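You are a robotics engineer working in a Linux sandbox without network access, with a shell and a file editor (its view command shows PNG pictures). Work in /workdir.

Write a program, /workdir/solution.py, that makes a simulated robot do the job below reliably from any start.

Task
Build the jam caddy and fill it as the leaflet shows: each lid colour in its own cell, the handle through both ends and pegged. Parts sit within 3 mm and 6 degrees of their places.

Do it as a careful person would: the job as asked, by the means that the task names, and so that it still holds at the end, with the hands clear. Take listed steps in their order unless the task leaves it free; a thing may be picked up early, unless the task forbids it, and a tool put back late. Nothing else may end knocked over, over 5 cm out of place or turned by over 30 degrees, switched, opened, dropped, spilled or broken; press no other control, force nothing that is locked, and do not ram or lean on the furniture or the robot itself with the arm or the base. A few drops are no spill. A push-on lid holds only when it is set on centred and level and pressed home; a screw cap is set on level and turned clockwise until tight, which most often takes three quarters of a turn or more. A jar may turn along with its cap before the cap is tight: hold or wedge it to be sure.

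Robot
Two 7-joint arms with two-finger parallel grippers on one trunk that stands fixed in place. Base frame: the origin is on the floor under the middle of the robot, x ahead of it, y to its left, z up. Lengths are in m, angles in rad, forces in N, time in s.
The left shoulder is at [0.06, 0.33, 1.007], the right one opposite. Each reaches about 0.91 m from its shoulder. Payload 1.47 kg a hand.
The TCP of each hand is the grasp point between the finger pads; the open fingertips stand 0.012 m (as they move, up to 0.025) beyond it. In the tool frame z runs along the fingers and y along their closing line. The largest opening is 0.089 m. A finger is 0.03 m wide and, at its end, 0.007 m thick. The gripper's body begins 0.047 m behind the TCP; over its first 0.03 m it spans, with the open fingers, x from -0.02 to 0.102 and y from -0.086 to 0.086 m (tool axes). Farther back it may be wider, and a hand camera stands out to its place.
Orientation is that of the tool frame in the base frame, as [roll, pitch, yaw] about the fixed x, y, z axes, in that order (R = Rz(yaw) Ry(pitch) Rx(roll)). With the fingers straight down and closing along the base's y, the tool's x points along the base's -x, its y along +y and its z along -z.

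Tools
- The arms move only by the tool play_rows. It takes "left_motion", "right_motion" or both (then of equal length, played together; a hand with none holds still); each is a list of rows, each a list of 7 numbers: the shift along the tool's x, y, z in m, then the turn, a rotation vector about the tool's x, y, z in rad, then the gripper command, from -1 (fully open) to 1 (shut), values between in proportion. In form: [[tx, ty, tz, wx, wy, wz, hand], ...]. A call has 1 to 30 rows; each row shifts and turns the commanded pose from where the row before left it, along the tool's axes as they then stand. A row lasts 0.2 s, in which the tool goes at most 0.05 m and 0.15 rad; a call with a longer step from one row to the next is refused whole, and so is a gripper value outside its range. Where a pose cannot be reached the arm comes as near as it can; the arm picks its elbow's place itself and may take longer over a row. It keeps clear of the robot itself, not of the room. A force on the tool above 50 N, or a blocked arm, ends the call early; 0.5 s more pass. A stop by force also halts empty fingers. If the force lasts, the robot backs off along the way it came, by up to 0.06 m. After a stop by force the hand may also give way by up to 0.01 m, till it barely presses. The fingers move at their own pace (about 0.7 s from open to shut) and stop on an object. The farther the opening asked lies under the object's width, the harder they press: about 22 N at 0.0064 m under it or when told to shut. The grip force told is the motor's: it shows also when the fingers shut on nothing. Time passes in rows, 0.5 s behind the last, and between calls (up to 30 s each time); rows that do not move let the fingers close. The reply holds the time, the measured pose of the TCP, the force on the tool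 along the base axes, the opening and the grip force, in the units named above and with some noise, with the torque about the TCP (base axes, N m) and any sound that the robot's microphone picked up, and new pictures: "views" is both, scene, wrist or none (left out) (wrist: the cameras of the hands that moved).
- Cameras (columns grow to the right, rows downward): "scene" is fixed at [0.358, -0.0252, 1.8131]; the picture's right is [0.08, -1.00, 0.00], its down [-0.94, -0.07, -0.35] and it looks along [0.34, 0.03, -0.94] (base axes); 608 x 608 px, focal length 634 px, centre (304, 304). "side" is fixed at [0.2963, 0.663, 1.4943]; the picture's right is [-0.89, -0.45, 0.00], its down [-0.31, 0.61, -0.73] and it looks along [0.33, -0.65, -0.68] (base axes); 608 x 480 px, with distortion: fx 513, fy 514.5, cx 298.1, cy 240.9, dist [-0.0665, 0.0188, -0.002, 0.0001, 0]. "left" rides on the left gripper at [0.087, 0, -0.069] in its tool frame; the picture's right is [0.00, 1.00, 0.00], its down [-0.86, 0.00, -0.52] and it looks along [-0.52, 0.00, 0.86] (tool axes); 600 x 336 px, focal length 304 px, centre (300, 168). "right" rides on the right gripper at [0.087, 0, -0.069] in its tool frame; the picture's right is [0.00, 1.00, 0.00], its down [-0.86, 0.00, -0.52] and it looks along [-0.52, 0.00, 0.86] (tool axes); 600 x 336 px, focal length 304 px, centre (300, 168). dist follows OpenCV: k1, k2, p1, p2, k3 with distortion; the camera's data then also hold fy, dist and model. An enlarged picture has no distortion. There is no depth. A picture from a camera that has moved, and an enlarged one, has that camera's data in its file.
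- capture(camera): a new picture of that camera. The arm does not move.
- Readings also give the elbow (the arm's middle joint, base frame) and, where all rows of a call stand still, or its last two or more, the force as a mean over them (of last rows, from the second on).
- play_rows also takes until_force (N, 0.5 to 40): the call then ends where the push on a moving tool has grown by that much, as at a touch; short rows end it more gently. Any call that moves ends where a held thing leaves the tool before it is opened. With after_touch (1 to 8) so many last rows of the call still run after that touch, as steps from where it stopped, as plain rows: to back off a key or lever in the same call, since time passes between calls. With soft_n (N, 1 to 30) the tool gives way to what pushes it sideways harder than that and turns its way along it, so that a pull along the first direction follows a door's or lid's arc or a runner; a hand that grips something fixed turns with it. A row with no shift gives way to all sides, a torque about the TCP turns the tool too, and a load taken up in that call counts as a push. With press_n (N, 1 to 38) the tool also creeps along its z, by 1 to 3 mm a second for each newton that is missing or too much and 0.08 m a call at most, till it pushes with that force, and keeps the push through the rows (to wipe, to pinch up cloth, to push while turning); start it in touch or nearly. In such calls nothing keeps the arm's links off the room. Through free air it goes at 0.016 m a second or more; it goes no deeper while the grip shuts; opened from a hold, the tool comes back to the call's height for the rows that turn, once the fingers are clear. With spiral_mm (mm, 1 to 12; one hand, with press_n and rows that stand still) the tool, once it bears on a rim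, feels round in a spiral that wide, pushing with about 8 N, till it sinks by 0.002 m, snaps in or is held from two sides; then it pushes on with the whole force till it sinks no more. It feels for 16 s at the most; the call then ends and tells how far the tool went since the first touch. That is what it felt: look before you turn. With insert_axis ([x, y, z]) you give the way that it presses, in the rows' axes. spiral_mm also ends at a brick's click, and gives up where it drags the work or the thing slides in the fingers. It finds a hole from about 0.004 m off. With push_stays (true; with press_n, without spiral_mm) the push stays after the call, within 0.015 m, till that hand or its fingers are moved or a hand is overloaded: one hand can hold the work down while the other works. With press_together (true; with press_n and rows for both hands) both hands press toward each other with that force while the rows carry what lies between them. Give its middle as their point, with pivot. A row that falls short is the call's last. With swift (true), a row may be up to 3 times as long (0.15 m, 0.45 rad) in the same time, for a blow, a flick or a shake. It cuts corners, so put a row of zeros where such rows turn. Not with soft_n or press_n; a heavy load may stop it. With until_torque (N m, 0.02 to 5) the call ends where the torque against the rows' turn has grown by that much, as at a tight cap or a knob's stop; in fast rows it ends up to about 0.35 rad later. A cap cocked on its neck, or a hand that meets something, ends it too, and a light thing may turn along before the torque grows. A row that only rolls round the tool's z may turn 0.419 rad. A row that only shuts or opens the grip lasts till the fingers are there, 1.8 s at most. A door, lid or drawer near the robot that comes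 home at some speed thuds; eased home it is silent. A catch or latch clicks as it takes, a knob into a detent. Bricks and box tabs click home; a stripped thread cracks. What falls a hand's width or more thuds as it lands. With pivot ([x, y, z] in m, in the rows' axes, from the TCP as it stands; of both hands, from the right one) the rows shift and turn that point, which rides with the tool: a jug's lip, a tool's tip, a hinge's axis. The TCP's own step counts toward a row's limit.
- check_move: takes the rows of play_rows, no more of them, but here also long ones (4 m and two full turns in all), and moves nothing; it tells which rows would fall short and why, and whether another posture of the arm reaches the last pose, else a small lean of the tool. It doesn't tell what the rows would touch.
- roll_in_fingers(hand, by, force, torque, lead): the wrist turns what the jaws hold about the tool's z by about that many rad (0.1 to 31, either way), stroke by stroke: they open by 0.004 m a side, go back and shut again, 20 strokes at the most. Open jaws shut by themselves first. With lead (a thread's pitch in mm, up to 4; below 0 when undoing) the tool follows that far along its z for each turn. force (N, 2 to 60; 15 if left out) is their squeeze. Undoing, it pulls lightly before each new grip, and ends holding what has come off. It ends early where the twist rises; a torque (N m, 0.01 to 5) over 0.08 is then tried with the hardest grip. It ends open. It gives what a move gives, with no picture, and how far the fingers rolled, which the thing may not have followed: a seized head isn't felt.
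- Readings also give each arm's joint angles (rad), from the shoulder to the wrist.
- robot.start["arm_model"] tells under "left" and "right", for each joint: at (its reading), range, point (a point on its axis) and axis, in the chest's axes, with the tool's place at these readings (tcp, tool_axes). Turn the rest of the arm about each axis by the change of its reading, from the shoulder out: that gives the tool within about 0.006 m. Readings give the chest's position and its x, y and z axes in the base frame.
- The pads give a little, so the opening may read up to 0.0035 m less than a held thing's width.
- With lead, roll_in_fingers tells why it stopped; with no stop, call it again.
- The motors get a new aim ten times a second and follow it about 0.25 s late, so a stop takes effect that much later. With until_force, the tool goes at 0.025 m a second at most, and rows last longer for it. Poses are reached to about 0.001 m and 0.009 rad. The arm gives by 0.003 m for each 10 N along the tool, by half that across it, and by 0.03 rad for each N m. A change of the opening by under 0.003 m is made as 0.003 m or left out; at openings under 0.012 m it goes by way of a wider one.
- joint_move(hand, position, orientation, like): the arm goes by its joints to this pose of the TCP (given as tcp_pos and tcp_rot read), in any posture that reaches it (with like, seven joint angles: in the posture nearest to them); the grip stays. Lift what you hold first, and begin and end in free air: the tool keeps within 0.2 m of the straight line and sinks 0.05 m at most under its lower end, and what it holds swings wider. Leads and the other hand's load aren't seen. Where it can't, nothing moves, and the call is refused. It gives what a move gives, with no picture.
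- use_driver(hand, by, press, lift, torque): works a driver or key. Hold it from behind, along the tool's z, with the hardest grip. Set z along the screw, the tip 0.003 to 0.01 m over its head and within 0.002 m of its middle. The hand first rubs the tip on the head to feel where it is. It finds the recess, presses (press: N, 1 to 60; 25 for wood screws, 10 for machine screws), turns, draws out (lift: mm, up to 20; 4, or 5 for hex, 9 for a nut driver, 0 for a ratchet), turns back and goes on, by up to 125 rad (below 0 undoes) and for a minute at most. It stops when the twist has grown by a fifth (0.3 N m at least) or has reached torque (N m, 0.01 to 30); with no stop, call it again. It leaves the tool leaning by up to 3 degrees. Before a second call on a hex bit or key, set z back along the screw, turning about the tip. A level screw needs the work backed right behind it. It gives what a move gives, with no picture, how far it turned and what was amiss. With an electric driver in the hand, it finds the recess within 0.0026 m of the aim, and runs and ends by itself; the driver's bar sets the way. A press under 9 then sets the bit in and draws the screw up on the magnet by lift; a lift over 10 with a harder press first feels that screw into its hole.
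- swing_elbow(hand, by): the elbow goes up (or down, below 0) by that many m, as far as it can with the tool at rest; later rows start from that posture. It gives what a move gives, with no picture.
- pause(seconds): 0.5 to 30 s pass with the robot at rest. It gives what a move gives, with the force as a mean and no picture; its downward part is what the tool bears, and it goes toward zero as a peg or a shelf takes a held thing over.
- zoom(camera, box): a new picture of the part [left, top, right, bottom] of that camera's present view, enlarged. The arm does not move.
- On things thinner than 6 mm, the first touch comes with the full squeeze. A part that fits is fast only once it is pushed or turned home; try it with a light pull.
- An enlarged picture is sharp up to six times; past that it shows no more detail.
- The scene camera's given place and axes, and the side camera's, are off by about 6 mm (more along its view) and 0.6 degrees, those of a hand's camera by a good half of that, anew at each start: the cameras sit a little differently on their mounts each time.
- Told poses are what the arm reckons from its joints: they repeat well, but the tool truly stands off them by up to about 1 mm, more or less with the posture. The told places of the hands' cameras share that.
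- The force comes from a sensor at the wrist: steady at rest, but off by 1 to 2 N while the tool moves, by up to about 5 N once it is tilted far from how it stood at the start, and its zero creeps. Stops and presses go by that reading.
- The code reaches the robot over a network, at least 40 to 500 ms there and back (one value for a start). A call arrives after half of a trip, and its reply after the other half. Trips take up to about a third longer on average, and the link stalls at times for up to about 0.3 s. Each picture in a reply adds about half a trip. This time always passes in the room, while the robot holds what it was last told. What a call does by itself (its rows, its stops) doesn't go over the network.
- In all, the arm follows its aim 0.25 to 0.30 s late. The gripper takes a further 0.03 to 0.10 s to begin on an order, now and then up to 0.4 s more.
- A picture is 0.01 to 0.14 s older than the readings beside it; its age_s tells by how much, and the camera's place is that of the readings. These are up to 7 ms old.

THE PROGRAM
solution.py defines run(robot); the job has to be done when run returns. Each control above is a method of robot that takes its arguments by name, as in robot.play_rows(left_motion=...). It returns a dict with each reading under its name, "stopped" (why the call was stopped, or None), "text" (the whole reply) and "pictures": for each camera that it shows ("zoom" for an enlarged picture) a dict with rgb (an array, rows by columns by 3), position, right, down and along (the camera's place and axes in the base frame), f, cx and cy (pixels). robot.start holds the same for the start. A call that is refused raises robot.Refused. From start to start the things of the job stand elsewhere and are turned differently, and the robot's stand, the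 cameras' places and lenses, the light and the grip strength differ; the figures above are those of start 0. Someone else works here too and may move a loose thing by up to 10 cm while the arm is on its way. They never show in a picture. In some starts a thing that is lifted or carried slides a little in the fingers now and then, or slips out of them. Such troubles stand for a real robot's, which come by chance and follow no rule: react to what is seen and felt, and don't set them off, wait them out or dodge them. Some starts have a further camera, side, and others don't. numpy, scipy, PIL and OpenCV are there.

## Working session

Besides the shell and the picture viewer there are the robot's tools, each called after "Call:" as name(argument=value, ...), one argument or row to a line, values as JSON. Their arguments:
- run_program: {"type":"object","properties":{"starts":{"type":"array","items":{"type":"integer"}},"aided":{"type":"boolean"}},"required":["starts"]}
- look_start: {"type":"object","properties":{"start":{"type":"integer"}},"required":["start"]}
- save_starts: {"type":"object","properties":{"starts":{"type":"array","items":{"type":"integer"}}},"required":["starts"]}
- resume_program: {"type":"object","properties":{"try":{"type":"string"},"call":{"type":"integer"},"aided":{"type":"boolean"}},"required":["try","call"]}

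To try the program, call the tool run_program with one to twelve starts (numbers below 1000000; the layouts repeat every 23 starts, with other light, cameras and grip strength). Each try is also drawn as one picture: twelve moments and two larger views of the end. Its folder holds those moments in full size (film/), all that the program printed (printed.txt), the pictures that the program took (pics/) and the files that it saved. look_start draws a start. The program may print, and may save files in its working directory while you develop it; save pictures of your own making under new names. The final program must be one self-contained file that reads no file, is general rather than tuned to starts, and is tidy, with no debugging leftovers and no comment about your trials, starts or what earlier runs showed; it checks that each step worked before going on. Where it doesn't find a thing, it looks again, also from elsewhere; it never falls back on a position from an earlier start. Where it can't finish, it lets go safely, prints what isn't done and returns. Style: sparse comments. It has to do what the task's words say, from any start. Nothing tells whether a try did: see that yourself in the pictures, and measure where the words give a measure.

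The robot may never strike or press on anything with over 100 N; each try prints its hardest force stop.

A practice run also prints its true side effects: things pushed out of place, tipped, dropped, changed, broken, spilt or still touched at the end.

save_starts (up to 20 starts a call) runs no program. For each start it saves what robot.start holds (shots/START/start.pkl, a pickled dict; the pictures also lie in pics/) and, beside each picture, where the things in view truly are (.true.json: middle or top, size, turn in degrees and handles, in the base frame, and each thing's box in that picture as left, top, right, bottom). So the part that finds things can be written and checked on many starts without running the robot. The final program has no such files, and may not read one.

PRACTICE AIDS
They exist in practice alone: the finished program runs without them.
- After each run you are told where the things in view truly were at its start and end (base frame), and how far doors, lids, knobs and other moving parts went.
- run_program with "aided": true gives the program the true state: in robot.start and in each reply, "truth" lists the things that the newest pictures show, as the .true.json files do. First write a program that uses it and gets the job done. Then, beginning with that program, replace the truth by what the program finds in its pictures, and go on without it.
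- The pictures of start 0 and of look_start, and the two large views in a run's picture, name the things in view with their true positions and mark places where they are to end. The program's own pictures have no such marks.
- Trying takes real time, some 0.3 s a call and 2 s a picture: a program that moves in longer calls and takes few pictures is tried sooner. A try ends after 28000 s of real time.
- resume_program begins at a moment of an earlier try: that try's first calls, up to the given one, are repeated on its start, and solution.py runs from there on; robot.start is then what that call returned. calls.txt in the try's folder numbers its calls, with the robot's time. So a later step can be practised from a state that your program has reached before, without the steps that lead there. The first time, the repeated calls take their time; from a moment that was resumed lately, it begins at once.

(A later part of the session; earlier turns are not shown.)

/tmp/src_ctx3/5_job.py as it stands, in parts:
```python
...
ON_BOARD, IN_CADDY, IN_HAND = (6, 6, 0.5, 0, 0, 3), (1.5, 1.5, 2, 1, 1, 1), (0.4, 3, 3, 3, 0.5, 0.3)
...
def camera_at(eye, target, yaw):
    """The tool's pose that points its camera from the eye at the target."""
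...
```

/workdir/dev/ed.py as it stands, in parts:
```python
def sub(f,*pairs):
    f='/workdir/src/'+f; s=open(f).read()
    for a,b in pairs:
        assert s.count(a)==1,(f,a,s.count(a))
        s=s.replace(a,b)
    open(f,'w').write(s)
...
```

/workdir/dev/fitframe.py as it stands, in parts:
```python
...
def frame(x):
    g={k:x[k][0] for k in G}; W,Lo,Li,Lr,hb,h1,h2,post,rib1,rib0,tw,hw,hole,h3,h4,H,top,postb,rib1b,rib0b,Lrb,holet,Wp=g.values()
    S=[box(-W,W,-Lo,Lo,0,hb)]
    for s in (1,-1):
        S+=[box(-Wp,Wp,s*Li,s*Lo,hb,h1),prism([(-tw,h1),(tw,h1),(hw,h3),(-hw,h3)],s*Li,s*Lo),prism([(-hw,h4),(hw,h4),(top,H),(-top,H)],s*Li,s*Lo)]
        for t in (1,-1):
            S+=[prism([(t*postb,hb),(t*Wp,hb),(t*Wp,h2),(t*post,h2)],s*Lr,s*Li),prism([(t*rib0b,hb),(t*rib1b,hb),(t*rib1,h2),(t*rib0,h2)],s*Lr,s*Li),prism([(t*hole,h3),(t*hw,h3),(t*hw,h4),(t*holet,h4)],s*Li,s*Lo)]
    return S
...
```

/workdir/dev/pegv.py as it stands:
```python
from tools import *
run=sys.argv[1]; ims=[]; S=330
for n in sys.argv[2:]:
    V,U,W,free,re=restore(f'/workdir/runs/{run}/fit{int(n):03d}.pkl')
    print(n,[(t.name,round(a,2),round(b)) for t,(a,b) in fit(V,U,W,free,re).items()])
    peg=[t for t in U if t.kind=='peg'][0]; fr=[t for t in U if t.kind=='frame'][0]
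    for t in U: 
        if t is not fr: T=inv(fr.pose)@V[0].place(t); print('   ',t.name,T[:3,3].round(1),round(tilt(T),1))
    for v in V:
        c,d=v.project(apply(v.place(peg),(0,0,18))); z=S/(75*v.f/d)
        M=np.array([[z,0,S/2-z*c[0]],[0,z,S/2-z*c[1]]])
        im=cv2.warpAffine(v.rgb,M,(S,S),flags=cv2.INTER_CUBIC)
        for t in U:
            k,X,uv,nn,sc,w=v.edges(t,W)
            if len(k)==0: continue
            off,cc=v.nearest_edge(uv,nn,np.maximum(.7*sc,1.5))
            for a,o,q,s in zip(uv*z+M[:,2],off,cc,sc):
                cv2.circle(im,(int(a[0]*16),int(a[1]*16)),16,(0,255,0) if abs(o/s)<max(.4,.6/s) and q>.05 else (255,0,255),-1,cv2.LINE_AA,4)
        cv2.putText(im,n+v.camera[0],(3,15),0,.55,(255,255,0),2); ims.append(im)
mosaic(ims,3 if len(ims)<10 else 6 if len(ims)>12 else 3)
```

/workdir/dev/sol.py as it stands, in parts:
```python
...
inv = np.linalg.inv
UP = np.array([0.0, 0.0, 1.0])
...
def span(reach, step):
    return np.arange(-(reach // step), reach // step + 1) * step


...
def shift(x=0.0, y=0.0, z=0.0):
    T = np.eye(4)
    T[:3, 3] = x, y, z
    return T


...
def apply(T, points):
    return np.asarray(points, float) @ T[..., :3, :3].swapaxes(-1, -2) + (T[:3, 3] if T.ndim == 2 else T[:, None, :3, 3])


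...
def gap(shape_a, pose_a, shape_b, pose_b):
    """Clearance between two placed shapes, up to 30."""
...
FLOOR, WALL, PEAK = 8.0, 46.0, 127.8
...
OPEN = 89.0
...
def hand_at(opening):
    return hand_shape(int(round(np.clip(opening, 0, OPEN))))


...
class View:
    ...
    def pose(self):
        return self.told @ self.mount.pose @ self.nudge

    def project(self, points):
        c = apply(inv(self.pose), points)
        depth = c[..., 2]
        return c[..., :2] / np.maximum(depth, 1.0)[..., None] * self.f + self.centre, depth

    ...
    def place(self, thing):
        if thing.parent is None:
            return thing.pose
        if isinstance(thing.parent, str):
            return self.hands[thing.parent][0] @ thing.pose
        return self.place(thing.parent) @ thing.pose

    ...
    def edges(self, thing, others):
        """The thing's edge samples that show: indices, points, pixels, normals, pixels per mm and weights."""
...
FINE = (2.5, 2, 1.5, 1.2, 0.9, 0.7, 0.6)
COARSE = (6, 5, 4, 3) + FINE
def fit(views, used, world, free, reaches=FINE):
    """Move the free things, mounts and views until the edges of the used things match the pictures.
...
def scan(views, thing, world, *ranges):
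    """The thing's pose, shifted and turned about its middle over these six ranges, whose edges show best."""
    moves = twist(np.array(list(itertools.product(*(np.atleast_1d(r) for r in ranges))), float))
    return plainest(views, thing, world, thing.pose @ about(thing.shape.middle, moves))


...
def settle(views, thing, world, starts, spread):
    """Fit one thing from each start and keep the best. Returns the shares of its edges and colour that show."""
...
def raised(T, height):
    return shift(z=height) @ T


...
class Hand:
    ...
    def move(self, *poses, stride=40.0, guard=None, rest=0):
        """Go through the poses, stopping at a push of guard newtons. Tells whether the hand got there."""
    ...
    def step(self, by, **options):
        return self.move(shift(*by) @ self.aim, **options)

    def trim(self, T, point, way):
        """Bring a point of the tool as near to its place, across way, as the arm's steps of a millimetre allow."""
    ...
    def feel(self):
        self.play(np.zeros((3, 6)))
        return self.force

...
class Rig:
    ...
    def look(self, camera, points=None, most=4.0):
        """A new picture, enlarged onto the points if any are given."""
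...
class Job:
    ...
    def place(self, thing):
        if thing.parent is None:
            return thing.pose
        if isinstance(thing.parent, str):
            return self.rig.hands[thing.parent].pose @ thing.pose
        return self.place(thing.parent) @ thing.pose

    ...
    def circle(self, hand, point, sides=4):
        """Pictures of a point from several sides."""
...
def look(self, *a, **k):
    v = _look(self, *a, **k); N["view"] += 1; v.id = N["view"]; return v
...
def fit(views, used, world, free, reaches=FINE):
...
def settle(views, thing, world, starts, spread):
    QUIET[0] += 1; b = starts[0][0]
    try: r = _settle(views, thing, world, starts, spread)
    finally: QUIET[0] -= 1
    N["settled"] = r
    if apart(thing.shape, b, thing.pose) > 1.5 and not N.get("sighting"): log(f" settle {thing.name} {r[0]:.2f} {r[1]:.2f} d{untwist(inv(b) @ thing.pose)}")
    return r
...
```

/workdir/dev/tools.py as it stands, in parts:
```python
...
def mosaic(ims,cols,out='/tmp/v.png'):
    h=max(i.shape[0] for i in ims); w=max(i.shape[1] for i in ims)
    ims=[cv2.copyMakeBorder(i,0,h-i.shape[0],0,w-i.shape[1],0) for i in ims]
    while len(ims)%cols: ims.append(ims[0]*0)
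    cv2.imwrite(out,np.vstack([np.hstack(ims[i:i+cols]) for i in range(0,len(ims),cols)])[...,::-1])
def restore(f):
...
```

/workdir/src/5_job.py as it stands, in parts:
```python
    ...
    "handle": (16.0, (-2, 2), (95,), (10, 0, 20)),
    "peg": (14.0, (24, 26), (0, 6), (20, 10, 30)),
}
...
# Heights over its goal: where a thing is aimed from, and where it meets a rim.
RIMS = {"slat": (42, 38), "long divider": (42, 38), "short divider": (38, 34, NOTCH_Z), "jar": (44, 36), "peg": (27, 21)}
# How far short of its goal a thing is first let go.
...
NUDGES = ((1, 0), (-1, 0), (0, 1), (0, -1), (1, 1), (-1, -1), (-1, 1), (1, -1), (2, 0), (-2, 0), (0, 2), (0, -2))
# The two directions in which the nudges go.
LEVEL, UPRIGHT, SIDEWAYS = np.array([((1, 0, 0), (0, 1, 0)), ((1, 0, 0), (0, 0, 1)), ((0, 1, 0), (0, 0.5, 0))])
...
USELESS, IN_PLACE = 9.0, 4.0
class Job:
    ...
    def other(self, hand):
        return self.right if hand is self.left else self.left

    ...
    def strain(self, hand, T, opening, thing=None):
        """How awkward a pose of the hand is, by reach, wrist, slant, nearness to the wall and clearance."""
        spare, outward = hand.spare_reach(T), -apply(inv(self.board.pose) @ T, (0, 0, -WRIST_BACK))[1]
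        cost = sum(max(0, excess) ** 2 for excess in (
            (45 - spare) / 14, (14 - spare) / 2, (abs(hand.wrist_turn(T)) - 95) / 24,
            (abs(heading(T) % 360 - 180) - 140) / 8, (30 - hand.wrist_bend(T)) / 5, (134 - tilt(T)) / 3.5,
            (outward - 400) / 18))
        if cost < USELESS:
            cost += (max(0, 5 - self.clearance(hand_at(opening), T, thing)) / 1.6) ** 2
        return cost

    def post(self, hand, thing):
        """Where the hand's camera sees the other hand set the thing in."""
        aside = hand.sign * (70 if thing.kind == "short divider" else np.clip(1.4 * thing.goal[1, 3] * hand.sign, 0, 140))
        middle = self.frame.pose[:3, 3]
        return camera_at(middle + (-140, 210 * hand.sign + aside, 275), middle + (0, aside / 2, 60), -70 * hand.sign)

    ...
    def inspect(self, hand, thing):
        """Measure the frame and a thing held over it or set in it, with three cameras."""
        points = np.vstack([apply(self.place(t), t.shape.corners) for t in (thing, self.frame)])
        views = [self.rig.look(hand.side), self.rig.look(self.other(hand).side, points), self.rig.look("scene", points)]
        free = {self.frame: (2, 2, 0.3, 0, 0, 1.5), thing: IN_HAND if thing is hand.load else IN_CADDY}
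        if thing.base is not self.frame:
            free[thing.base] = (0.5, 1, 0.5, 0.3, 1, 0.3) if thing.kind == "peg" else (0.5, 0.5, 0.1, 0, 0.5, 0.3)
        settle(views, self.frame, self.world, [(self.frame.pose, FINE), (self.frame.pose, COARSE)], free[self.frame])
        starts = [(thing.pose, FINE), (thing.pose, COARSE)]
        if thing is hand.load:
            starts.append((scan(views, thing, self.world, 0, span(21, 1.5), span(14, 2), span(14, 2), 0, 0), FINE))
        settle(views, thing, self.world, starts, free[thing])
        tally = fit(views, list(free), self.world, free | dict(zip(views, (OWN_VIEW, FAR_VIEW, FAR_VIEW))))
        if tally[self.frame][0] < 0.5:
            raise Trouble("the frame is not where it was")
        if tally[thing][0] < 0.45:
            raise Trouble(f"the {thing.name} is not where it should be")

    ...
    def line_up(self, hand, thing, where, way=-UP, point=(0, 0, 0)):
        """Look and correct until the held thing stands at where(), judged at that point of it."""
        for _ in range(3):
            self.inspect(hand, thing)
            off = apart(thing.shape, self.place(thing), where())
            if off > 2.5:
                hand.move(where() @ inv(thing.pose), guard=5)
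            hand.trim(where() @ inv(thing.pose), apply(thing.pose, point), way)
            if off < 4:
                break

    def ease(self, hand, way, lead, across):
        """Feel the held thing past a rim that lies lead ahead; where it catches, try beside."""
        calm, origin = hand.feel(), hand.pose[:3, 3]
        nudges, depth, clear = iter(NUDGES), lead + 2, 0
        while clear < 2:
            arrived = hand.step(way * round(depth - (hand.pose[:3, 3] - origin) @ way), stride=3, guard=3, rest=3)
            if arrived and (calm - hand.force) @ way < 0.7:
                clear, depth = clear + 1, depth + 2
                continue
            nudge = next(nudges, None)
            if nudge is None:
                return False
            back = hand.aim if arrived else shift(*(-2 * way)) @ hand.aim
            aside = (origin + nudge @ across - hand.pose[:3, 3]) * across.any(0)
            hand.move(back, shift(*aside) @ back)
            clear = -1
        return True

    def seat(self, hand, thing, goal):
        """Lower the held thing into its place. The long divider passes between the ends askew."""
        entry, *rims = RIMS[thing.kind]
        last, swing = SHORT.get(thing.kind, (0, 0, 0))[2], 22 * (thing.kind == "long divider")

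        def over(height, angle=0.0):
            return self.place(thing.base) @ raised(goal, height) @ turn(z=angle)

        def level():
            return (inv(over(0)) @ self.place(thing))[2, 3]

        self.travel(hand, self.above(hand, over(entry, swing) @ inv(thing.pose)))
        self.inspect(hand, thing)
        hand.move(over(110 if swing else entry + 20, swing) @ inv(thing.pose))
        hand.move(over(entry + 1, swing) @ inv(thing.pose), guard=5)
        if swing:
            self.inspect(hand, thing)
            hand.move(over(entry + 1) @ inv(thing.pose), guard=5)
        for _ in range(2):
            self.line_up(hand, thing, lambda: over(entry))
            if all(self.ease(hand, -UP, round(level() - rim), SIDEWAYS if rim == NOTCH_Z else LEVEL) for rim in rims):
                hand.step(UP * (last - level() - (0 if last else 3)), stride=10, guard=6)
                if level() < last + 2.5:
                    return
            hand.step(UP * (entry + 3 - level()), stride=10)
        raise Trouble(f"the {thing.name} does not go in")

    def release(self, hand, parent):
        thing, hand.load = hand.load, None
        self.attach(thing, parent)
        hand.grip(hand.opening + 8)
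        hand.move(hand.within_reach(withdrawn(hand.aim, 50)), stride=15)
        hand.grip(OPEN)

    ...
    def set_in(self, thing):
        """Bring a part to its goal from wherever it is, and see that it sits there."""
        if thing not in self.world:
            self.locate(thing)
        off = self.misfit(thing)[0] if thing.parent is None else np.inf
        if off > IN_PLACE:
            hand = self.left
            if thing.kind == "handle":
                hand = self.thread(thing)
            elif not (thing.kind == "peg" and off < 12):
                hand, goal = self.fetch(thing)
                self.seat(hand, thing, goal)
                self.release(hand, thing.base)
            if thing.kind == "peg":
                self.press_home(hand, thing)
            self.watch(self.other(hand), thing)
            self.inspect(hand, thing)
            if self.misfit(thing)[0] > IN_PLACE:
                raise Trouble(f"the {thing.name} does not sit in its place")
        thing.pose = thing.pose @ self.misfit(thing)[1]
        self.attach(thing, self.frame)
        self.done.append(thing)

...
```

View /tmp/v.png

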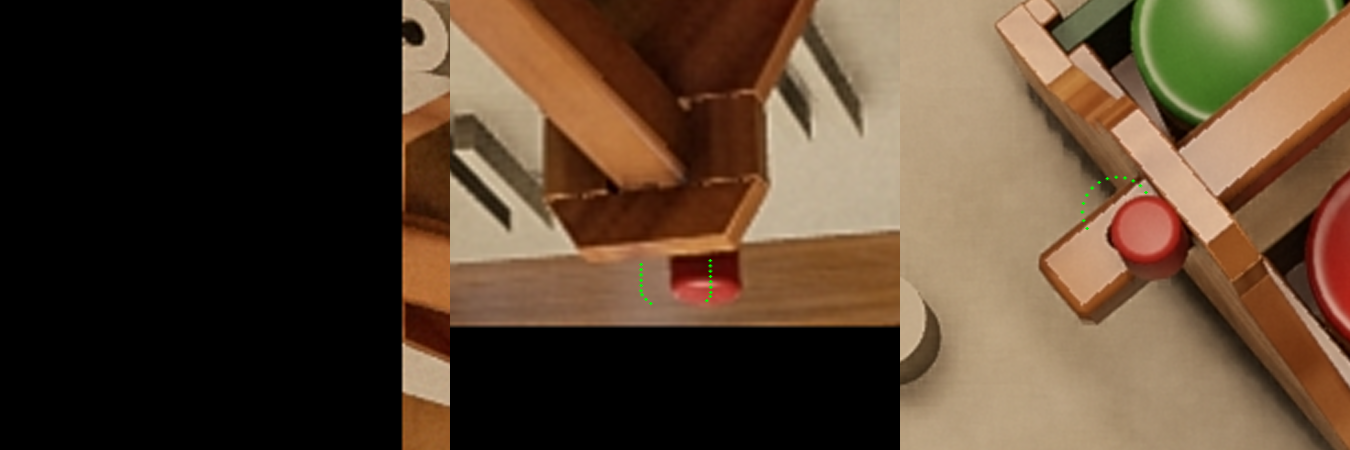

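```bash
cd /workdir/dev && python - <<'E' | grep -v "^ fit"
from tools import *
ims=[]; S=300
for n in (50,51,52):
  V,U,W,free,re=restore(f'/workdir/runs/020_start57/fit0{n}.pkl')
  fit(V,U,W,free,re)
  pegs=[t for t in W if t.kind=='peg']
  for v in V[1:]:
    peg=[p for p in pegs if p not in U][0]
    c,d=v.project(apply(v.place(peg),(0,0,25))); z=S/(90*v.f/d)
    M=np.array([[z,0,S/2-z*c[0]],[0,z,S/2-z*c[1]]])
    im=cv2.warpAffine(v.rgb,M,(S,S),flags=cv2.INTER_CUBIC)
    k,X,uv,nn,sc,w=v.edges(peg,W)
    for a in uv*z+M[:,2]: cv2.circle(im,(int(a[0]*16),int(a[1]*16)),16,(0,255,0),-1,cv2.LINE_AA,4)
    cv2.putText(im,str(n),(3,15),0,.55,(255,255,0),2); ims.append(im)
mosaic(ims[::2]+ims[1::2],3)
E
sed -n '596,660p' ../runs/020_start57/log.txt | grep "^  #\|^[a-z]" | cut -c1-120
```

```text
set_in peg [call 506, 1543s]
choose peg [call 506, 1543s]
  #507 play_ r (518.0,-267.9,979.5 h65.55 t155.4) w88.7 F[-0.2 -0.2 -0.6] sp272 j7 1.8 ey-355   
  #508 play_ l (645.1,152.1,862.2 h117.42 t159.9) w88.7 F[ 0.7  0.5 -0.4] sp162 j7 -1.2 ey290   
  #510 play_ l (645.1,151.9,862.6 h117.46 t159.9) w29.6 F[ 0.49  0.69 -0.11] sp162 j7 -1.2 ey290   
  #511 play_ l (645.5,149.1,821.6 h117.46 t159.9) w29.6 F[ 0.6  0.8 -0.3] sp165 j7 -1.2 ey286   
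  #513 play_ l (645.2,149.5,787.0 h117.46 t159.9) w29.6 F[ 0.5  0.7 -0.1] sp167 j7 -1.3 ey280 6  
  #514 play_ l (644.9,149.2,787.0 h117.42 t159.9) w13.9 F[ 0.34  0.42 -0.12] sp167 j7 -1.3 ey280   
  #515 play_ l (645.0,149.5,811.9 h117.46 t159.9) w13.9 F[ 0.4  0.6 -0.1] sp167 j7 -1.2 ey282 12  
  #516 play_ l (645.0,150.2,861.8 h117.46 t160.0) w13.9 F[0.5 0.9 0. ] sp162 j7 -1.2 ey287   
seat left peg [call 516, 1579s]
  #517 play_ l (597.2,-121.0,938.9 h-165.13 t160.5) w13.9 F[ 0.2  0.5 -0.3] sp46 j7 1.0 ey138   
  #521 play_ l (597.5,-120.6,921.6 h-165.00 t153.3) w13.9 F[ 0.3  0.6 -0.2] sp67 j7 1.1 ey133   
  #522 play_ l (596.9,-120.8,902.8 h-165.03 t153.3) w13.9 F[ 0.4  0.6 -0.5] sp71 j7 1.1 ey130 5  
line_up left peg [call 522, 1604s]
  #526 play_ l (598.1,-121.4,904.2 h-165.14 t156.9) w13.9 F[ 0.2  0.6 -0.2] sp61 j7 1.1 ey132 5  
  #527 play_ l (598.2,-121.2,904.4 h-164.62 t156.9) w13.9 F[ 0.5  0.4 -0.5] sp60 j7 1.1 ey132 5  
ease left [call 527, 1617s]
  #528 play_ l (598.3,-121.2,904.4 h-164.62 t156.9) w13.9 F[ 0.29  0.49 -0.43] sp60 j7 1.1 ey132   
  #529 play_ l (598.8,-121.7,899.9 h-164.51 t156.7) w13.9 F[-0.13  0.69  2.54] sp61 j7 1.1 ey131 3  
  #530 play_ l (599.0,-121.7,899.9 h-164.67 t156.8) w13.9 F[-0.6  0.4  2.6] sp61 j7 1.1 ey131   
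  #531 play_ l (599.4,-121.6,899.8 h-164.55 t156.7) w13.9 F[-1.19  0.69  4.66] sp61 j7 1.1 ey131 3  
  #532 play_ l (597.7,-120.9,899.8 h-164.55 t156.6) w13.9 F[1.7 0.  2.3] sp63 j7 1.1 ey131   
  #533 play_ l (597.5,-120.8,899.7 h-164.58 t156.5) w13.9 F[0.72 0.37 4.53] sp63 j7 1.1 ey131 3  
  #534 play_ l (597.6,-120.7,899.7 h-164.69 t156.6) w13.9 F[ 0.4 -0.1  4.8] sp63 j7 1.1 ey132   
  #535 play_ l (597.7,-120.7,899.6 h-164.62 t156.5) w13.9 F[-0.5   0.36  6.68] sp64 j7 1.1 ey132 3  
  #536 play_ l (598.2,-121.1,899.6 h-164.51 t156.5) w13.9 F[-1.3  1.8  7.3] sp62 j7 1.1 ey131   
  #537 play_ l (598.5,-121.0,891.7 h-164.62 t156.9) w13.9 F[ 0.39  0.54 -0.39] sp63 j7 1.1 ey130 3  
  #538 play_ l (599.1,-120.5,894.0 h-164.62 t156.9) w13.9 F[ 0.1  0.3 -0.3] sp62 j7 1.1 ey130   
  #539 play_ l (599.1,-120.5,896.7 h-164.62 t156.9) w13.9 F[ 0.32  0.44 -0.51] sp62 j7 1.1 ey131 3  
  #540 play_ l (598.9,-120.6,895.6 h-164.62 t156.9) w13.9 F[ 0.37  0.38 -0.46] sp62 j7 1.1 ey131 3  
  #541 play_ l (599.0,-120.5,893.7 h-164.62 t156.9) w13.9 F[ 0.31  0.47 -0.43] sp62 j7 1.1 ey130 3  
  #542 play_ l (599.0,-120.9,889.3 h-164.51 t156.8) w13.9 F[-0.1  1.   2.1] sp63 j7 1.1 ey129 6  
release left handle [call 542, 1697s]
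  #543 play_ l (599.1,-120.4,888.2 h-164.51 t157.2) w21.6 F[0.33 0.59 0.1 ] sp63 j7 1.1 ey130   
  #544 play_ l (599.2,-120.1,938.2 h-164.51 t157.2) w21.6 F[ 0.6  0.3 -0.4] sp53 j7 1.1 ey138   
  #545 play_ l (599.2,-120.2,938.2 h-164.51 t157.2) w88.4 F[ 0.47  0.39 -0.45] sp53 j7 1.1 ey138   
press_home left peg [call 545, 1708s]
  #546 play_ l (599.2,-120.2,938.2 h-164.51 t157.2) w0.0 F[ 0.49  0.38 -0.47] sp53 j7 1.1 ey138   
  #547 play_ l (606.7,-119.0,904.9 h-164.95 t164.9) w0.0 F[ 0.4  0.2 -0.5] sp39 j7 1.0 ey138   
  #548 play_ l (606.8,-118.5,889.3 h-164.99 t164.7) w0.0 F[-0.3  1.8  3.8] sp44 j7 1.0 ey136 12  
  #549 play_ l (606.7,-118.3,935.6 h-164.90 t164.9) w0.0 F[ 0.4  0.6 -0.5] sp33 j7 1.0 ey141   
  #550 play_ l (606.7,-118.2,935.8 h-164.90 t164.9) w88.7 F[ 0.42  0.56 -0.38] sp33 j7 1.0 ey141   
finish  [call 553, 1737s]
clear_hands  [call 553, 1737s]
  #554 play_ l (606.7,-118.2,935.8 h-164.90 t164.9) w88.7 F[ 0.43  0.56 -0.37] sp33 j7 1.0 ey141   
  #555 play_ l (606.7,-118.2,935.8 h-164.90 t164.9) w88.7 F[ 0.44  0.59 -0.37] sp33 j7 1.0 ey141 10  
  #556 play_ l (400.5,151.3,908.5 h89.82 t179.5) w88.7 F[ 0.7  0.4 -0.2] sp307 j7 -1.1 ey344   
  #557 joint l (400.1,150.1,850.2 h89.82 t179.9) w88.7 F[ 0.5  0.3 -0.1] sp328 j7 -1.1 ey323   
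  #558 play_ l (400.1,150.1,850.3 h89.82 t179.8) w88.7 F[ 0.51  0.5  -0.11] sp328 j7 -1.1 ey323   
  #559 play_ r (518.1,-267.6,979.4 h65.55 t155.4) w88.7 F[-0.38 -0.39 -0.59] sp272 j7 1.8 ey-355   
  #560 play_ r (518.1,-267.6,979.4 h65.55 t155.4) w88.7 F[-0.4  -0.36 -0.57] sp272 j7 1.8 ey-355 10  
```

View /tmp/v.png

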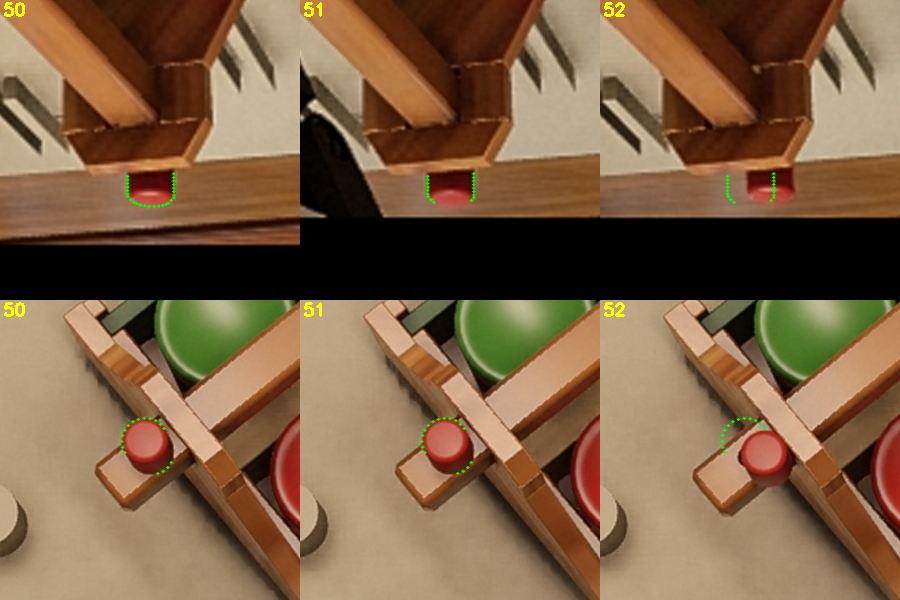

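```bash
cd /workdir/dev && for s in 61 71; do f=../runs/020_start$s/log.txt; n=$(grep -n "^set_in peg" $f | sed -n 2p | cut -d: -f1); tail -n +$((n+12)) $f | head -42 | cut -c1-150; echo; done
```

```text
  #484 play_ l (654.6,194.8,858.7 h118.71 t160.0) w13.7 F[ 0.5  0.7 -1.3] sp161 j7 -1.2 ey301   
seat left peg [call 484, 1760s]
  #485 play_ l (597.9,-96.3,937.3 h-150.04 t160.8) w13.7 F[ 0.6  0.8 -0.9] sp41 j7 1.3 ey140   
 settle peg 0.78 0.97 d[ 0.25 -0.01  1.99  1.38 -0.07 -0.  ]
 fit48 frame 0.84/1234.5 d[ 0.82 -0.14 -0.32 -0.    0.   -0.16] peg 0.88/67.46252901645158 d[-0.02 -0.08  0.01 -0.2  -0.07 -0.  ] handle 0.91/605.8941
  #489 play_ l (598.0,-96.2,921.7 h-150.05 t159.2) w13.7 F[ 0.4  0.7 -1.1] sp50 j7 1.3 ey138   
  #490 play_ l (598.1,-96.4,903.3 h-150.05 t159.3) w13.7 F[ 0.4  0.6 -1.1] sp54 j7 1.3 ey136 5  
line_up left peg [call 490, 1789s]
 fit49 frame 0.84/1119.5 d[ 0.72  0.   -0.37 -0.    0.   -0.16] peg 0.95/63.46252901645158 d[-0.05 -0.41  0.2  -0.69  0.05 -0.  ] handle 0.96/539.1970
  #494 play_ l (598.1,-96.6,903.3 h-150.13 t159.5) w13.7 F[ 0.5  0.8 -0.9] sp52 j7 1.3 ey136 5  
  #495 play_ l (598.1,-96.4,903.5 h-150.10 t160.0) w13.7 F[ 0.7  1.  -0.9] sp52 j7 1.3 ey137 5  
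   lined [ 0.22  0.37  0.57  0.19 -0.15 -0.23]
ease left [call 495, 1804s]
  #496 play_ l (598.2,-96.4,903.5 h-150.08 t159.9) w13.7 F[ 0.59  0.93 -0.89] sp52 j7 1.3 ey137   
  #497 play_ l (598.4,-96.4,894.3 h-150.08 t159.9) w13.7 F[ 0.51  0.82 -1.05] sp54 j7 1.3 ey135 3  
  #498 play_ l (598.3,-96.2,892.4 h-150.08 t159.9) w13.7 F[ 0.5   0.81 -1.09] sp54 j7 1.3 ey135 3  
   eased True
  #499 play_ l (598.3,-96.7,885.8 h-150.08 t159.9) w13.7 F[ 0.4  1.  -0.9] sp55 j7 1.3 ey134 6  
release left handle [call 499, 1819s]
  #500 play_ l (598.5,-96.7,885.7 h-150.09 t159.8) w21.6 F[ 0.57  0.79 -0.9 ] sp56 j7 1.3 ey134   
  #501 play_ l (598.7,-96.1,934.8 h-150.05 t159.8) w21.6 F[ 0.5  0.7 -1.8] sp46 j7 1.3 ey141   
  #502 play_ l (598.4,-96.2,935.6 h-150.09 t159.8) w88.3 F[ 0.55  0.95 -0.92] sp46 j7 1.3 ey141   
press_home left peg [call 502, 1827s]
  #503 play_ l (598.3,-96.2,935.6 h-150.09 t159.8) w0.0 F[ 0.54  0.94 -0.93] sp46 j7 1.3 ey141   
  #504 play_ l (606.1,-91.6,903.4 h-150.21 t165.0) w0.0 F[ 0.2  1.  -1. ] sp43 j7 1.2 ey143   
  #505 play_ l (606.5,-92.2,889.2 h-150.29 t165.0) w0.0 F[-0.7  1.3  4.2] sp46 j7 1.2 ey142 12  
  #506 play_ l (606.3,-91.8,934.6 h-150.23 t165.1) w0.0 F[ 0.6  0.8 -1.3] sp35 j7 1.2 ey146   
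  #507 play_ l (606.2,-91.9,934.4 h-150.21 t165.1) w88.8 F[ 0.47  0.77 -1.19] sp35 j7 1.2 ey146   
 settle peg 0.79 0.99 d[-0.72 -0.79 -4.5   0.34  0.05  0.05]
 fit50 frame 0.81/1141.0 d[ 0.82  0.04 -0.43 -0.   -0.   -0.14] peg 0.68/82.46252901645158 d[ 0.24  0.43 -0.47 -0.21  0.03 -0.04] handle 0.94/551.3941
TROUBLE the peg does not sit in its place
clear_hands  [call 510, 1851s]
  #511 play_ l (606.2,-91.9,934.4 h-150.21 t165.1) w88.8 F[ 0.49  0.72 -1.22] sp35 j7 1.2 ey146   
  #512 play_ l (606.2,-91.9,934.4 h-150.21 t165.1) w88.8 F[ 0.45  0.71 -1.24] sp35 j7 1.2 ey146 10  
  #513 play_ l (399.5,150.0,907.2 h90.10 t179.7) w88.8 F[ 0.6  0.6 -0.9] sp309 j7 -1.0 ey344   
  #514 joint l (400.4,149.6,849.6 h90.22 t180.0) w88.8 F[ 0.2  0.5 -1.1] sp327 j7 -1.1 ey322   
  #515 play_ l (400.2,149.5,849.8 h90.10 t179.9) w88.8 F[ 0.28  0.68 -0.96] sp328 j7 -1.1 ey323   
  #516 play_ r (516.5,-240.6,978.1 h65.66 t155.2) w88.8 F[ 0.05  0.22 -0.17] sp275 j7 1.8 ey-340   
  #517 play_ r (516.5,-240.6,978.1 h65.66 t155.2) w88.8 F[ 0.04  0.24 -0.17] sp275 j7 1.8 ey-340 10  
  #518 play_ r (407.2,-154.0,913.5 h-103.17 t178.6) w88.8 F[ 0.   0.1 -0.2] sp296 j7 -0.8 ey-333   
  #519 play_ r (399.9,-148.8,908.1 h-89.93 t179.6) w88.8 F[ 0.   0.1 -0.2] sp307 j7 -1.1 ey-337   
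  #520 joint r (399.9,-149.6,849.5 h-89.99 t179.8) w88.8 F[-0.2 -0.1 -0.4] sp327 j7 -1.1 ey-319   

  #620 play_ l (631.4,233.3,859.6 h107.25 t159.4) w13.9 F[-0.2  0.2  0.2] sp170 j7 -1.6 ey283   
seat left peg [call 620, 2039s]
  #621 play_ l (600.0,-43.6,940.2 h-134.35 t161.5) w13.9 F[ 0.9  0.4 -0.2] sp51 j7 1.4 ey129   
 settle peg 0.72 0.66 d[-0.4   8.4   7.32  5.18 -0.2  -0.01]
 fit51 frame 0.93/1330.5 d[-0.12 -0.51 -0.36  0.    0.    0.02] peg 0.74/84.46252901645158 d[-0.22  0.43  0.49  1.3  -0.29 -0.  ] handle 0.98/592.1441
  #625 play_ l (598.5,-40.0,918.2 h-133.90 t153.7) w13.9 F[ 0.9  0.4 -0.1] sp67 j7 1.4 ey113   
  #626 play_ l (599.0,-40.2,908.6 h-133.91 t153.8) w13.9 F[-0.1  0.7  0.6] sp68 j7 1.4 ey112 5 stopped in row 1 (left hand): the force on the tool cha
line_up left peg [call 626, 2065s]
 settle peg 0.63 0.95 d[ 0.18  0.26 -0.31 10.15  0.19  0.02]
 fit52 frame 0.93/1313.0 d[-0.04 -0.53 -0.36  0.    0.    0.02] peg 0.52/73.46252901645158 d[-0.01 -0.47 -0.47 -0.51  0.12  0.  ] handle 0.97/533.6970
  #630 play_ l (597.0,-43.1,907.4 h-134.00 t151.1) w13.9 F[ 0.3 -0.1 -0.8] sp69 j7 1.5 ey107 5 stopped in row 2 (left hand): the force on the tool cha
  #631 play_ l (596.9,-41.9,906.1 h-133.90 t148.5) w13.9 F[0.1 0.4 0.4] sp70 j7 1.5 ey103 5 stopped in row 2 (left hand): the force on the tool change
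  #632 play_ l (596.9,-41.9,906.0 h-133.96 t148.4) w13.9 F[0.  0.6 1.6] sp71 j7 1.5 ey103 5  
 settle peg 0.88 0.98 d[  0.4   -9.63  -0.63 -15.42   0.15  -0.02]
 fit53 frame 0.94/1281.0 d[-0.05 -0.38 -0.29  0.    0.   -0.02] peg 0.84/81.0 d[ 0.29 -0.65 -0.7  -1.24  0.01 -0.  ] handle 0.95/529.6970562748477 d[-
  #636 play_ l (598.3,-42.4,906.8 h-133.84 t156.9) w13.9 F[0.6 0.6 0.1] sp64 j7 1.4 ey116 5 stopped in row 2 (left hand): the force on the tool change
  #637 play_ l (596.5,-45.5,906.0 h-134.29 t160.6) w13.9 F[0.2 0.9 2.5] sp62 j7 1.4 ey121 5  
  #638 play_ l (596.4,-45.8,905.8 h-134.32 t160.7) w13.9 F[-1.3  0.2  6. ] sp63 j7 1.4 ey121 5  
 settle peg 0.61 0.97 d[  0.6   -9.5    3.82 -12.01   0.02  -0.  ]
 fit54 frame 0.92/1269.0 d[-0.05 -0.42 -0.32  0.    0.    0.04] peg 0.64/114.90180644032256 d[ 0.06  0.23 -0.17  0.06 -0.14  0.  ] handle 0.97/506.197
  #642 play_ l (598.2,-45.1,902.4 h-134.38 t172.6) w13.9 F[-0.7  0.5  2.9] sp58 j7 1.3 ey140 5  
  #643 play_ l (597.9,-45.0,902.3 h-134.46 t172.6) w13.9 F[-0.3 -0.6  2.9] sp59 j7 1.3 ey140 5  
  #644 play_ l (598.2,-44.6,902.3 h-134.57 t172.7) w13.9 F[-0.5 -1.   3. ] sp59 j7 1.3 ey141 5  
   lined [-0.68  0.15 -1.2   0.12  0.46 -0.23]
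ease left [call 644, 2135s]
  #645 play_ l (598.4,-44.4,902.5 h-134.57 t172.7) w13.9 F[-0.29 -0.99  2.79] sp59 j7 1.3 ey141   
  #646 play_ l (598.4,-42.5,894.2 h-134.44 t172.4) w13.6 F[ 2.52 -0.17  1.66] sp62 j7 1.3 ey140 3  
  #647 play_ l (598.2,-42.8,893.7 h-134.43 t172.5) w13.6 F[1.29 0.43 2.37] sp62 j7 1.3 ey139 3  
   eased True
  #648 play_ l (598.0,-44.4,887.4 h-134.57 t172.5) w13.6 F[ 0.8 -0.5  3.8] sp63 j7 1.3 ey138 6  
release left handle [call 648, 2159s]
  #649 play_ l (597.9,-44.4,887.1 h-134.57 t172.4) w21.8 F[ 0.45  0.36 -0.03] sp63 j7 1.3 ey138   thud
  #650 play_ l (598.7,-42.2,935.4 h-134.12 t172.9) w21.8 F[ 0.6 -0.1 -0.2] sp50 j7 1.3 ey147   
  #651 play_ l (598.2,-42.4,935.1 h-134.17 t172.9) w88.4 F[ 0.23  0.27 -0.37] sp50 j7 1.3 ey147   
press_home left peg [call 651, 2170s]
  #652 play_ l (598.2,-42.3,935.0 h-134.17 t172.9) w0.0 F[ 0.08  0.25 -0.3 ] sp50 j7 1.3 ey147   
  #653 play_ l (605.9,-35.2,902.8 h-134.99 t175.3) w0.0 F[ 0.3  0.3 -0.2] sp56 j7 1.2 ey148   
  #654 play_ l (605.5,-35.1,883.6 h-134.99 t175.3) w0.0 F[ 0.6 -0.3  0.1] sp61 j7 1.2 ey146 12  
  #655 play_ l (605.8,-35.1,934.3 h-135.05 t175.3) w0.0 F[ 0.7  0.4 -0.5] sp48 j7 1.2 ey154   
  #656 play_ l (605.9,-35.2,934.6 h-135.05 t175.3) w88.7 F[ 0.77  0.3  -0.43] sp48 j7 1.2 ey154   
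 settle peg 0.30 0.01 d[ 5.65 -2.81  1.01  0.51  1.31 -0.02]
 fit55 frame 0.88/1224.5 d[ 0.04 -0.23 -0.22  0.    0.    0.03] peg 0.34/114.0 d[ 0.05 -0.05  0.3   0.06  0.12  0.01] handle 0.96/498.9470562748477 d[
```

```bash
cd /workdir/dev && python pegv.py 020_start71 51 52 53 | grep -v "^ fit" && cp /tmp/v.png /tmp/a.png && python pegv.py 020_start61 50 | grep -v "^ fit" && python -c "
import cv2,numpy as np
cv2.imwrite('/tmp/v.png',np.vstack([cv2.imread('/tmp/a.png'),cv2.imread('/tmp/v.png')]))"
```

```text
51 [('frame', np.float64(0.93), 1330), ('peg', np.float64(0.74), 84), ('handle', np.float64(0.98), 592)]
    peg [  -3.  -107.5  163. ] 8.0
    handle [  0.2   1.6 100.1] 0.4
52 [('frame', np.float64(0.93), 1313), ('peg', np.float64(0.52), 73), ('handle', np.float64(0.97), 534)]
    peg [  0.4 -99.9 131.5] 9.9
    handle [  0.2   1.1 100. ] 0.2
53 [('frame', np.float64(0.94), 1281), ('peg', np.float64(0.84), 81), ('handle', np.float64(0.95), 530)]
    peg [  8.1 -91.1 128.2] 12.1
    handle [  0.2   1.2 100. ] 0.2
50 [('frame', np.float64(0.81), 1141), ('peg', np.float64(0.68), 82), ('handle', np.float64(0.94), 551)]
    peg [  -0.8 -101.8   89.4] 0.6
    handle [ -0.5   0.6 100.1] 0.5
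```

View /tmp/v.png

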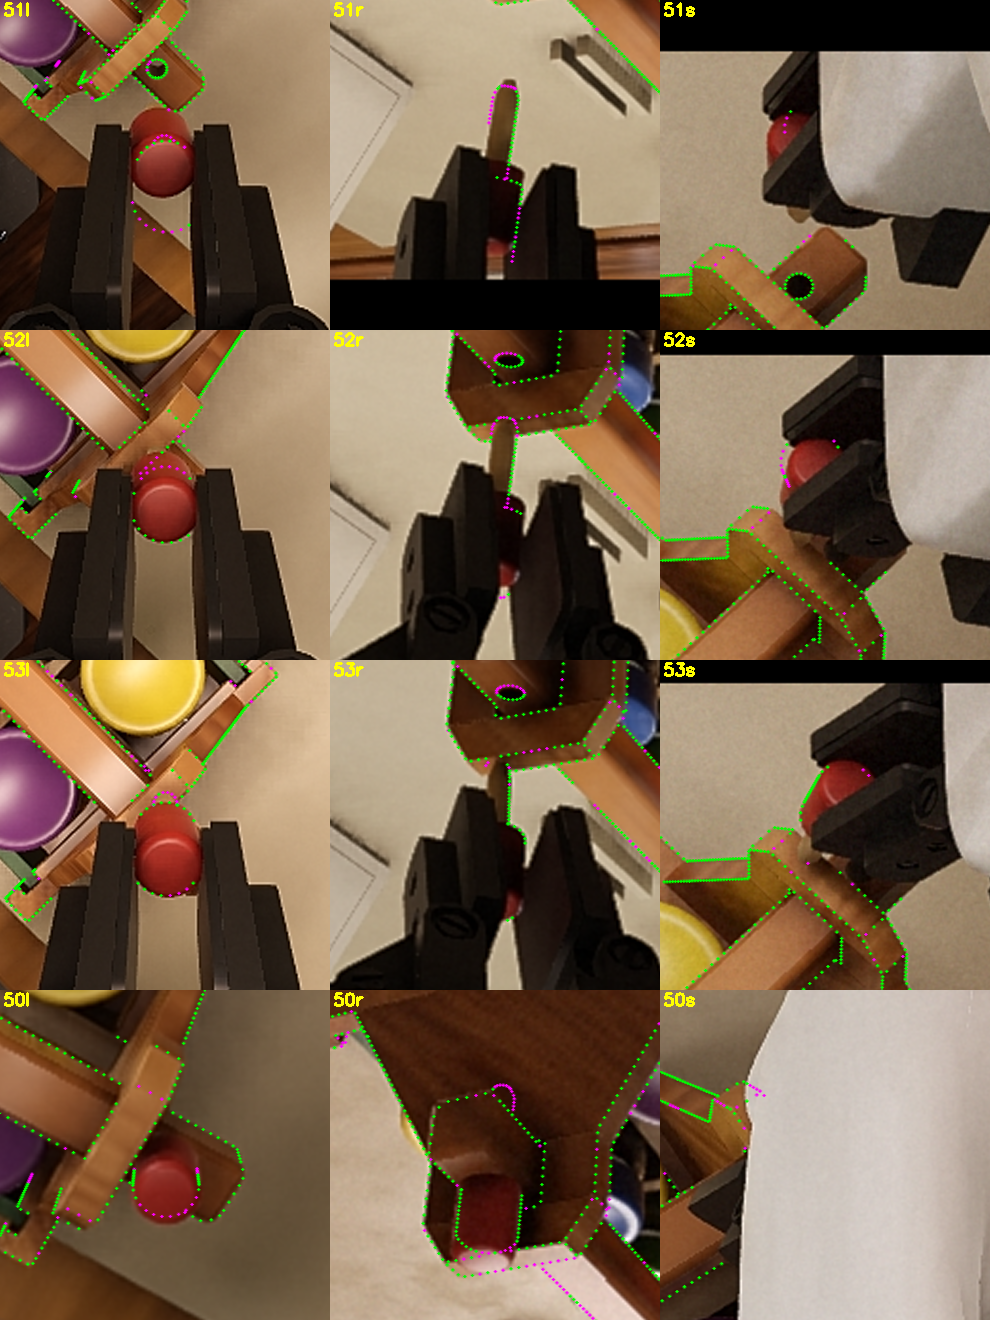

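```bash
cd /workdir && cp -r src keep/src_020
cat dev/ed.py; python - <<'E'
import sys; sys.path.insert(0,'/workdir/dev')
from ed import *
J='/workdir/src/5_job.py'
sub(J,
('''    "peg": (14.0, (24, 26), (0, 6), (20, 10, 30)),''','''    "peg": (14.0, (24, 26), (0, 6, 11), (20, 10, 30)),'''),
('''"peg": (27, 21)}''','''"peg": (34, 21)}'''),
('''        aside = hand.sign * (70 if''','''        if thing.kind == "peg":
            end = apply(self.frame.pose, (0, thing.goal[1, 3], PEAK))
            return camera_at(end + (-30, 240 * hand.sign, 150), end - 20 * UP, -85 * hand.sign)
        aside = hand.sign * (70 if'''),
('''            if cost < USELESS:
                room = min(gap(hand_at(OPEN), raised(T, z)''','''            if thing.kind == "peg":  # It can tip between the pads, so it is best watched along their closing line.
                cost += (3 - 3 * abs(T[1, 1])) ** 2
            if cost < USELESS:
                room = min(gap(hand_at(OPEN), raised(T, z)'''),
('''        views = [self.rig.look(hand.side), self.rig.look(self.other(hand).side, points), self.rig.look("scene", points)]
        free = {self.frame: (2, 2, 0.3, 0, 0, 1.5), thing: IN_HAND if thing is hand.load else IN_CADDY}
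        if thing.base is not self.frame:
            free[thing.base] = (0.5, 1, 0.5, 0.3, 1, 0.3) if thing.kind == "peg" else (0.5, 0.5, 0.1, 0, 0.5, 0.3)
        settle(views, self.frame, self.world, [(self.frame.pose, FINE), (self.frame.pose, COARSE)], free[self.frame])
        starts = [(thing.pose, FINE), (thing.pose, COARSE)]
        if thing is hand.load:
            starts.append((scan(views, thing, self.world, 0, span(21, 1.5), span(14, 2), span(14, 2), 0, 0), FINE))
        settle(views, thing, self.world, starts, free[thing])
''','''        views = [self.rig.look(hand.side, None if hand.load else points),
                 self.rig.look(self.other(hand).side, points), self.rig.look("scene", points)]
        free = {self.frame: (2, 2, 0.3, 0, 0, 1.5)}
        if thing.base is not self.frame:
            free[thing.base] = (0.5, 1, 0.5, 0.3, 1, 0.3) if thing.kind == "peg" else (0.5, 0.5, 0.1, 0, 0.5, 0.3)
        free[thing] = IN_HAND if thing is hand.load else IN_CADDY
        for t, spread in free.items():
            starts = [(t.pose, FINE)] + [(t.pose, COARSE)] * (t.kind != "peg" and t is not thing.base or t is self.frame)
            if ranges := SLIDES if t is hand.load else PLAY.get(t.kind):
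                starts.append((scan(views, t, self.world, *ranges), FINE))
            settle(views, t, self.world, starts, spread)
'''),
('''            if off > 2.5:
                hand.move(where() @ inv(thing.pose), guard=5)
            hand.trim(''','''            if off > 2.5 and not hand.move(where() @ inv(thing.pose), guard=5):
                hand.step(-6 * way)
                continue
            hand.trim('''),
('''        calm, origin = hand.feel(), hand.pose[:3, 3]
''','''        calm, origin, aimed = hand.feel(), hand.pose[:3, 3], hand.aim[:3, 3]
'''),
('''            arrived = hand.step(way * round(depth - (hand.pose[:3, 3] - origin) @ way), stride=3, guard=3, rest=3)
            if arrived and (calm - hand.force) @ way < 0.7:''','''            arrived = hand.step(way * round(depth - (hand.aim[:3, 3] - aimed) @ way), stride=3, guard=3, rest=3)
            push = (calm - hand.force) @ way if arrived else np.inf
            if push < 0.7:'''),
('''            back = hand.aim if arrived else shift''','''            back = hand.aim if push < 1.5 else shift'''),
('''                hand.step(UP * (last - level() - (0 if last else 3)), stride=10, guard=6)
''','''                if thing.kind == "peg":
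                    self.centre_handle(hand, thing.base)
                hand.step(UP * (last - level() - (0 if last else 3)), stride=10, guard=4 if last else 6)
'''),
('''    def release(self, hand, parent):''','''    def centre_handle(self, hand, bar):
        """Draw the handle along by the peg that has entered it, so that the peg's head clears the end."""
        off, before = (inv(self.frame.pose) @ self.place(bar))[1, 3], hand.pose
        if abs(off) > 0.6:
            hand.step(self.frame.pose[:3, 1] * -round(off), stride=2, guard=4)
            bar.pose = shift(y=(hand.pose - before)[:3, 3] @ self.frame.pose[:3, 1]) @ bar.pose

    def release(self, hand, parent):'''),
('''# The two directions in which''','''# The six ranges over which a thing may have slid: in the fingers, and in the caddy.
SLIDES = (0, span(21, 1.5), span(14, 2), span(14, 2), 0, 0)
PLAY = {"handle": (0, span(14, 1), 0, 0, 0, 0), "peg": (span(8, 2), span(8, 2), np.arange(0, 15, 1.5), 0, 0, 0)}
# The two directions in which'''),
)
E
grep -n "def thread" -A62 src/5_job.py | sed -n '1,8p' >/dev/null
```

```text
def sub(f,*pairs):
    f='/workdir/src/'+f; s=open(f).read()
    for a,b in pairs:
        assert s.count(a)==1,(f,a,s.count(a))
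        s=s.replace(a,b)
    open(f,'w').write(s)
def between(f,a,b,new):
    f='/workdir/src/'+f; s=open(f).read(); i=s.index(a); j=s.index(b,i); open(f,'w').write(s[:i]+new+s[j:])Traceback (most recent call last):
  File "<stdin>", line 4, in <module>
  File "/workdir/dev/ed.py", line 2, in sub
    f='/workdir/src/'+f; s=open(f).read()
                           ~~~~^^^
FileNotFoundError: [Errno 2] No such file or directory: '/workdir/src//workdir/src/5_job.py'
```

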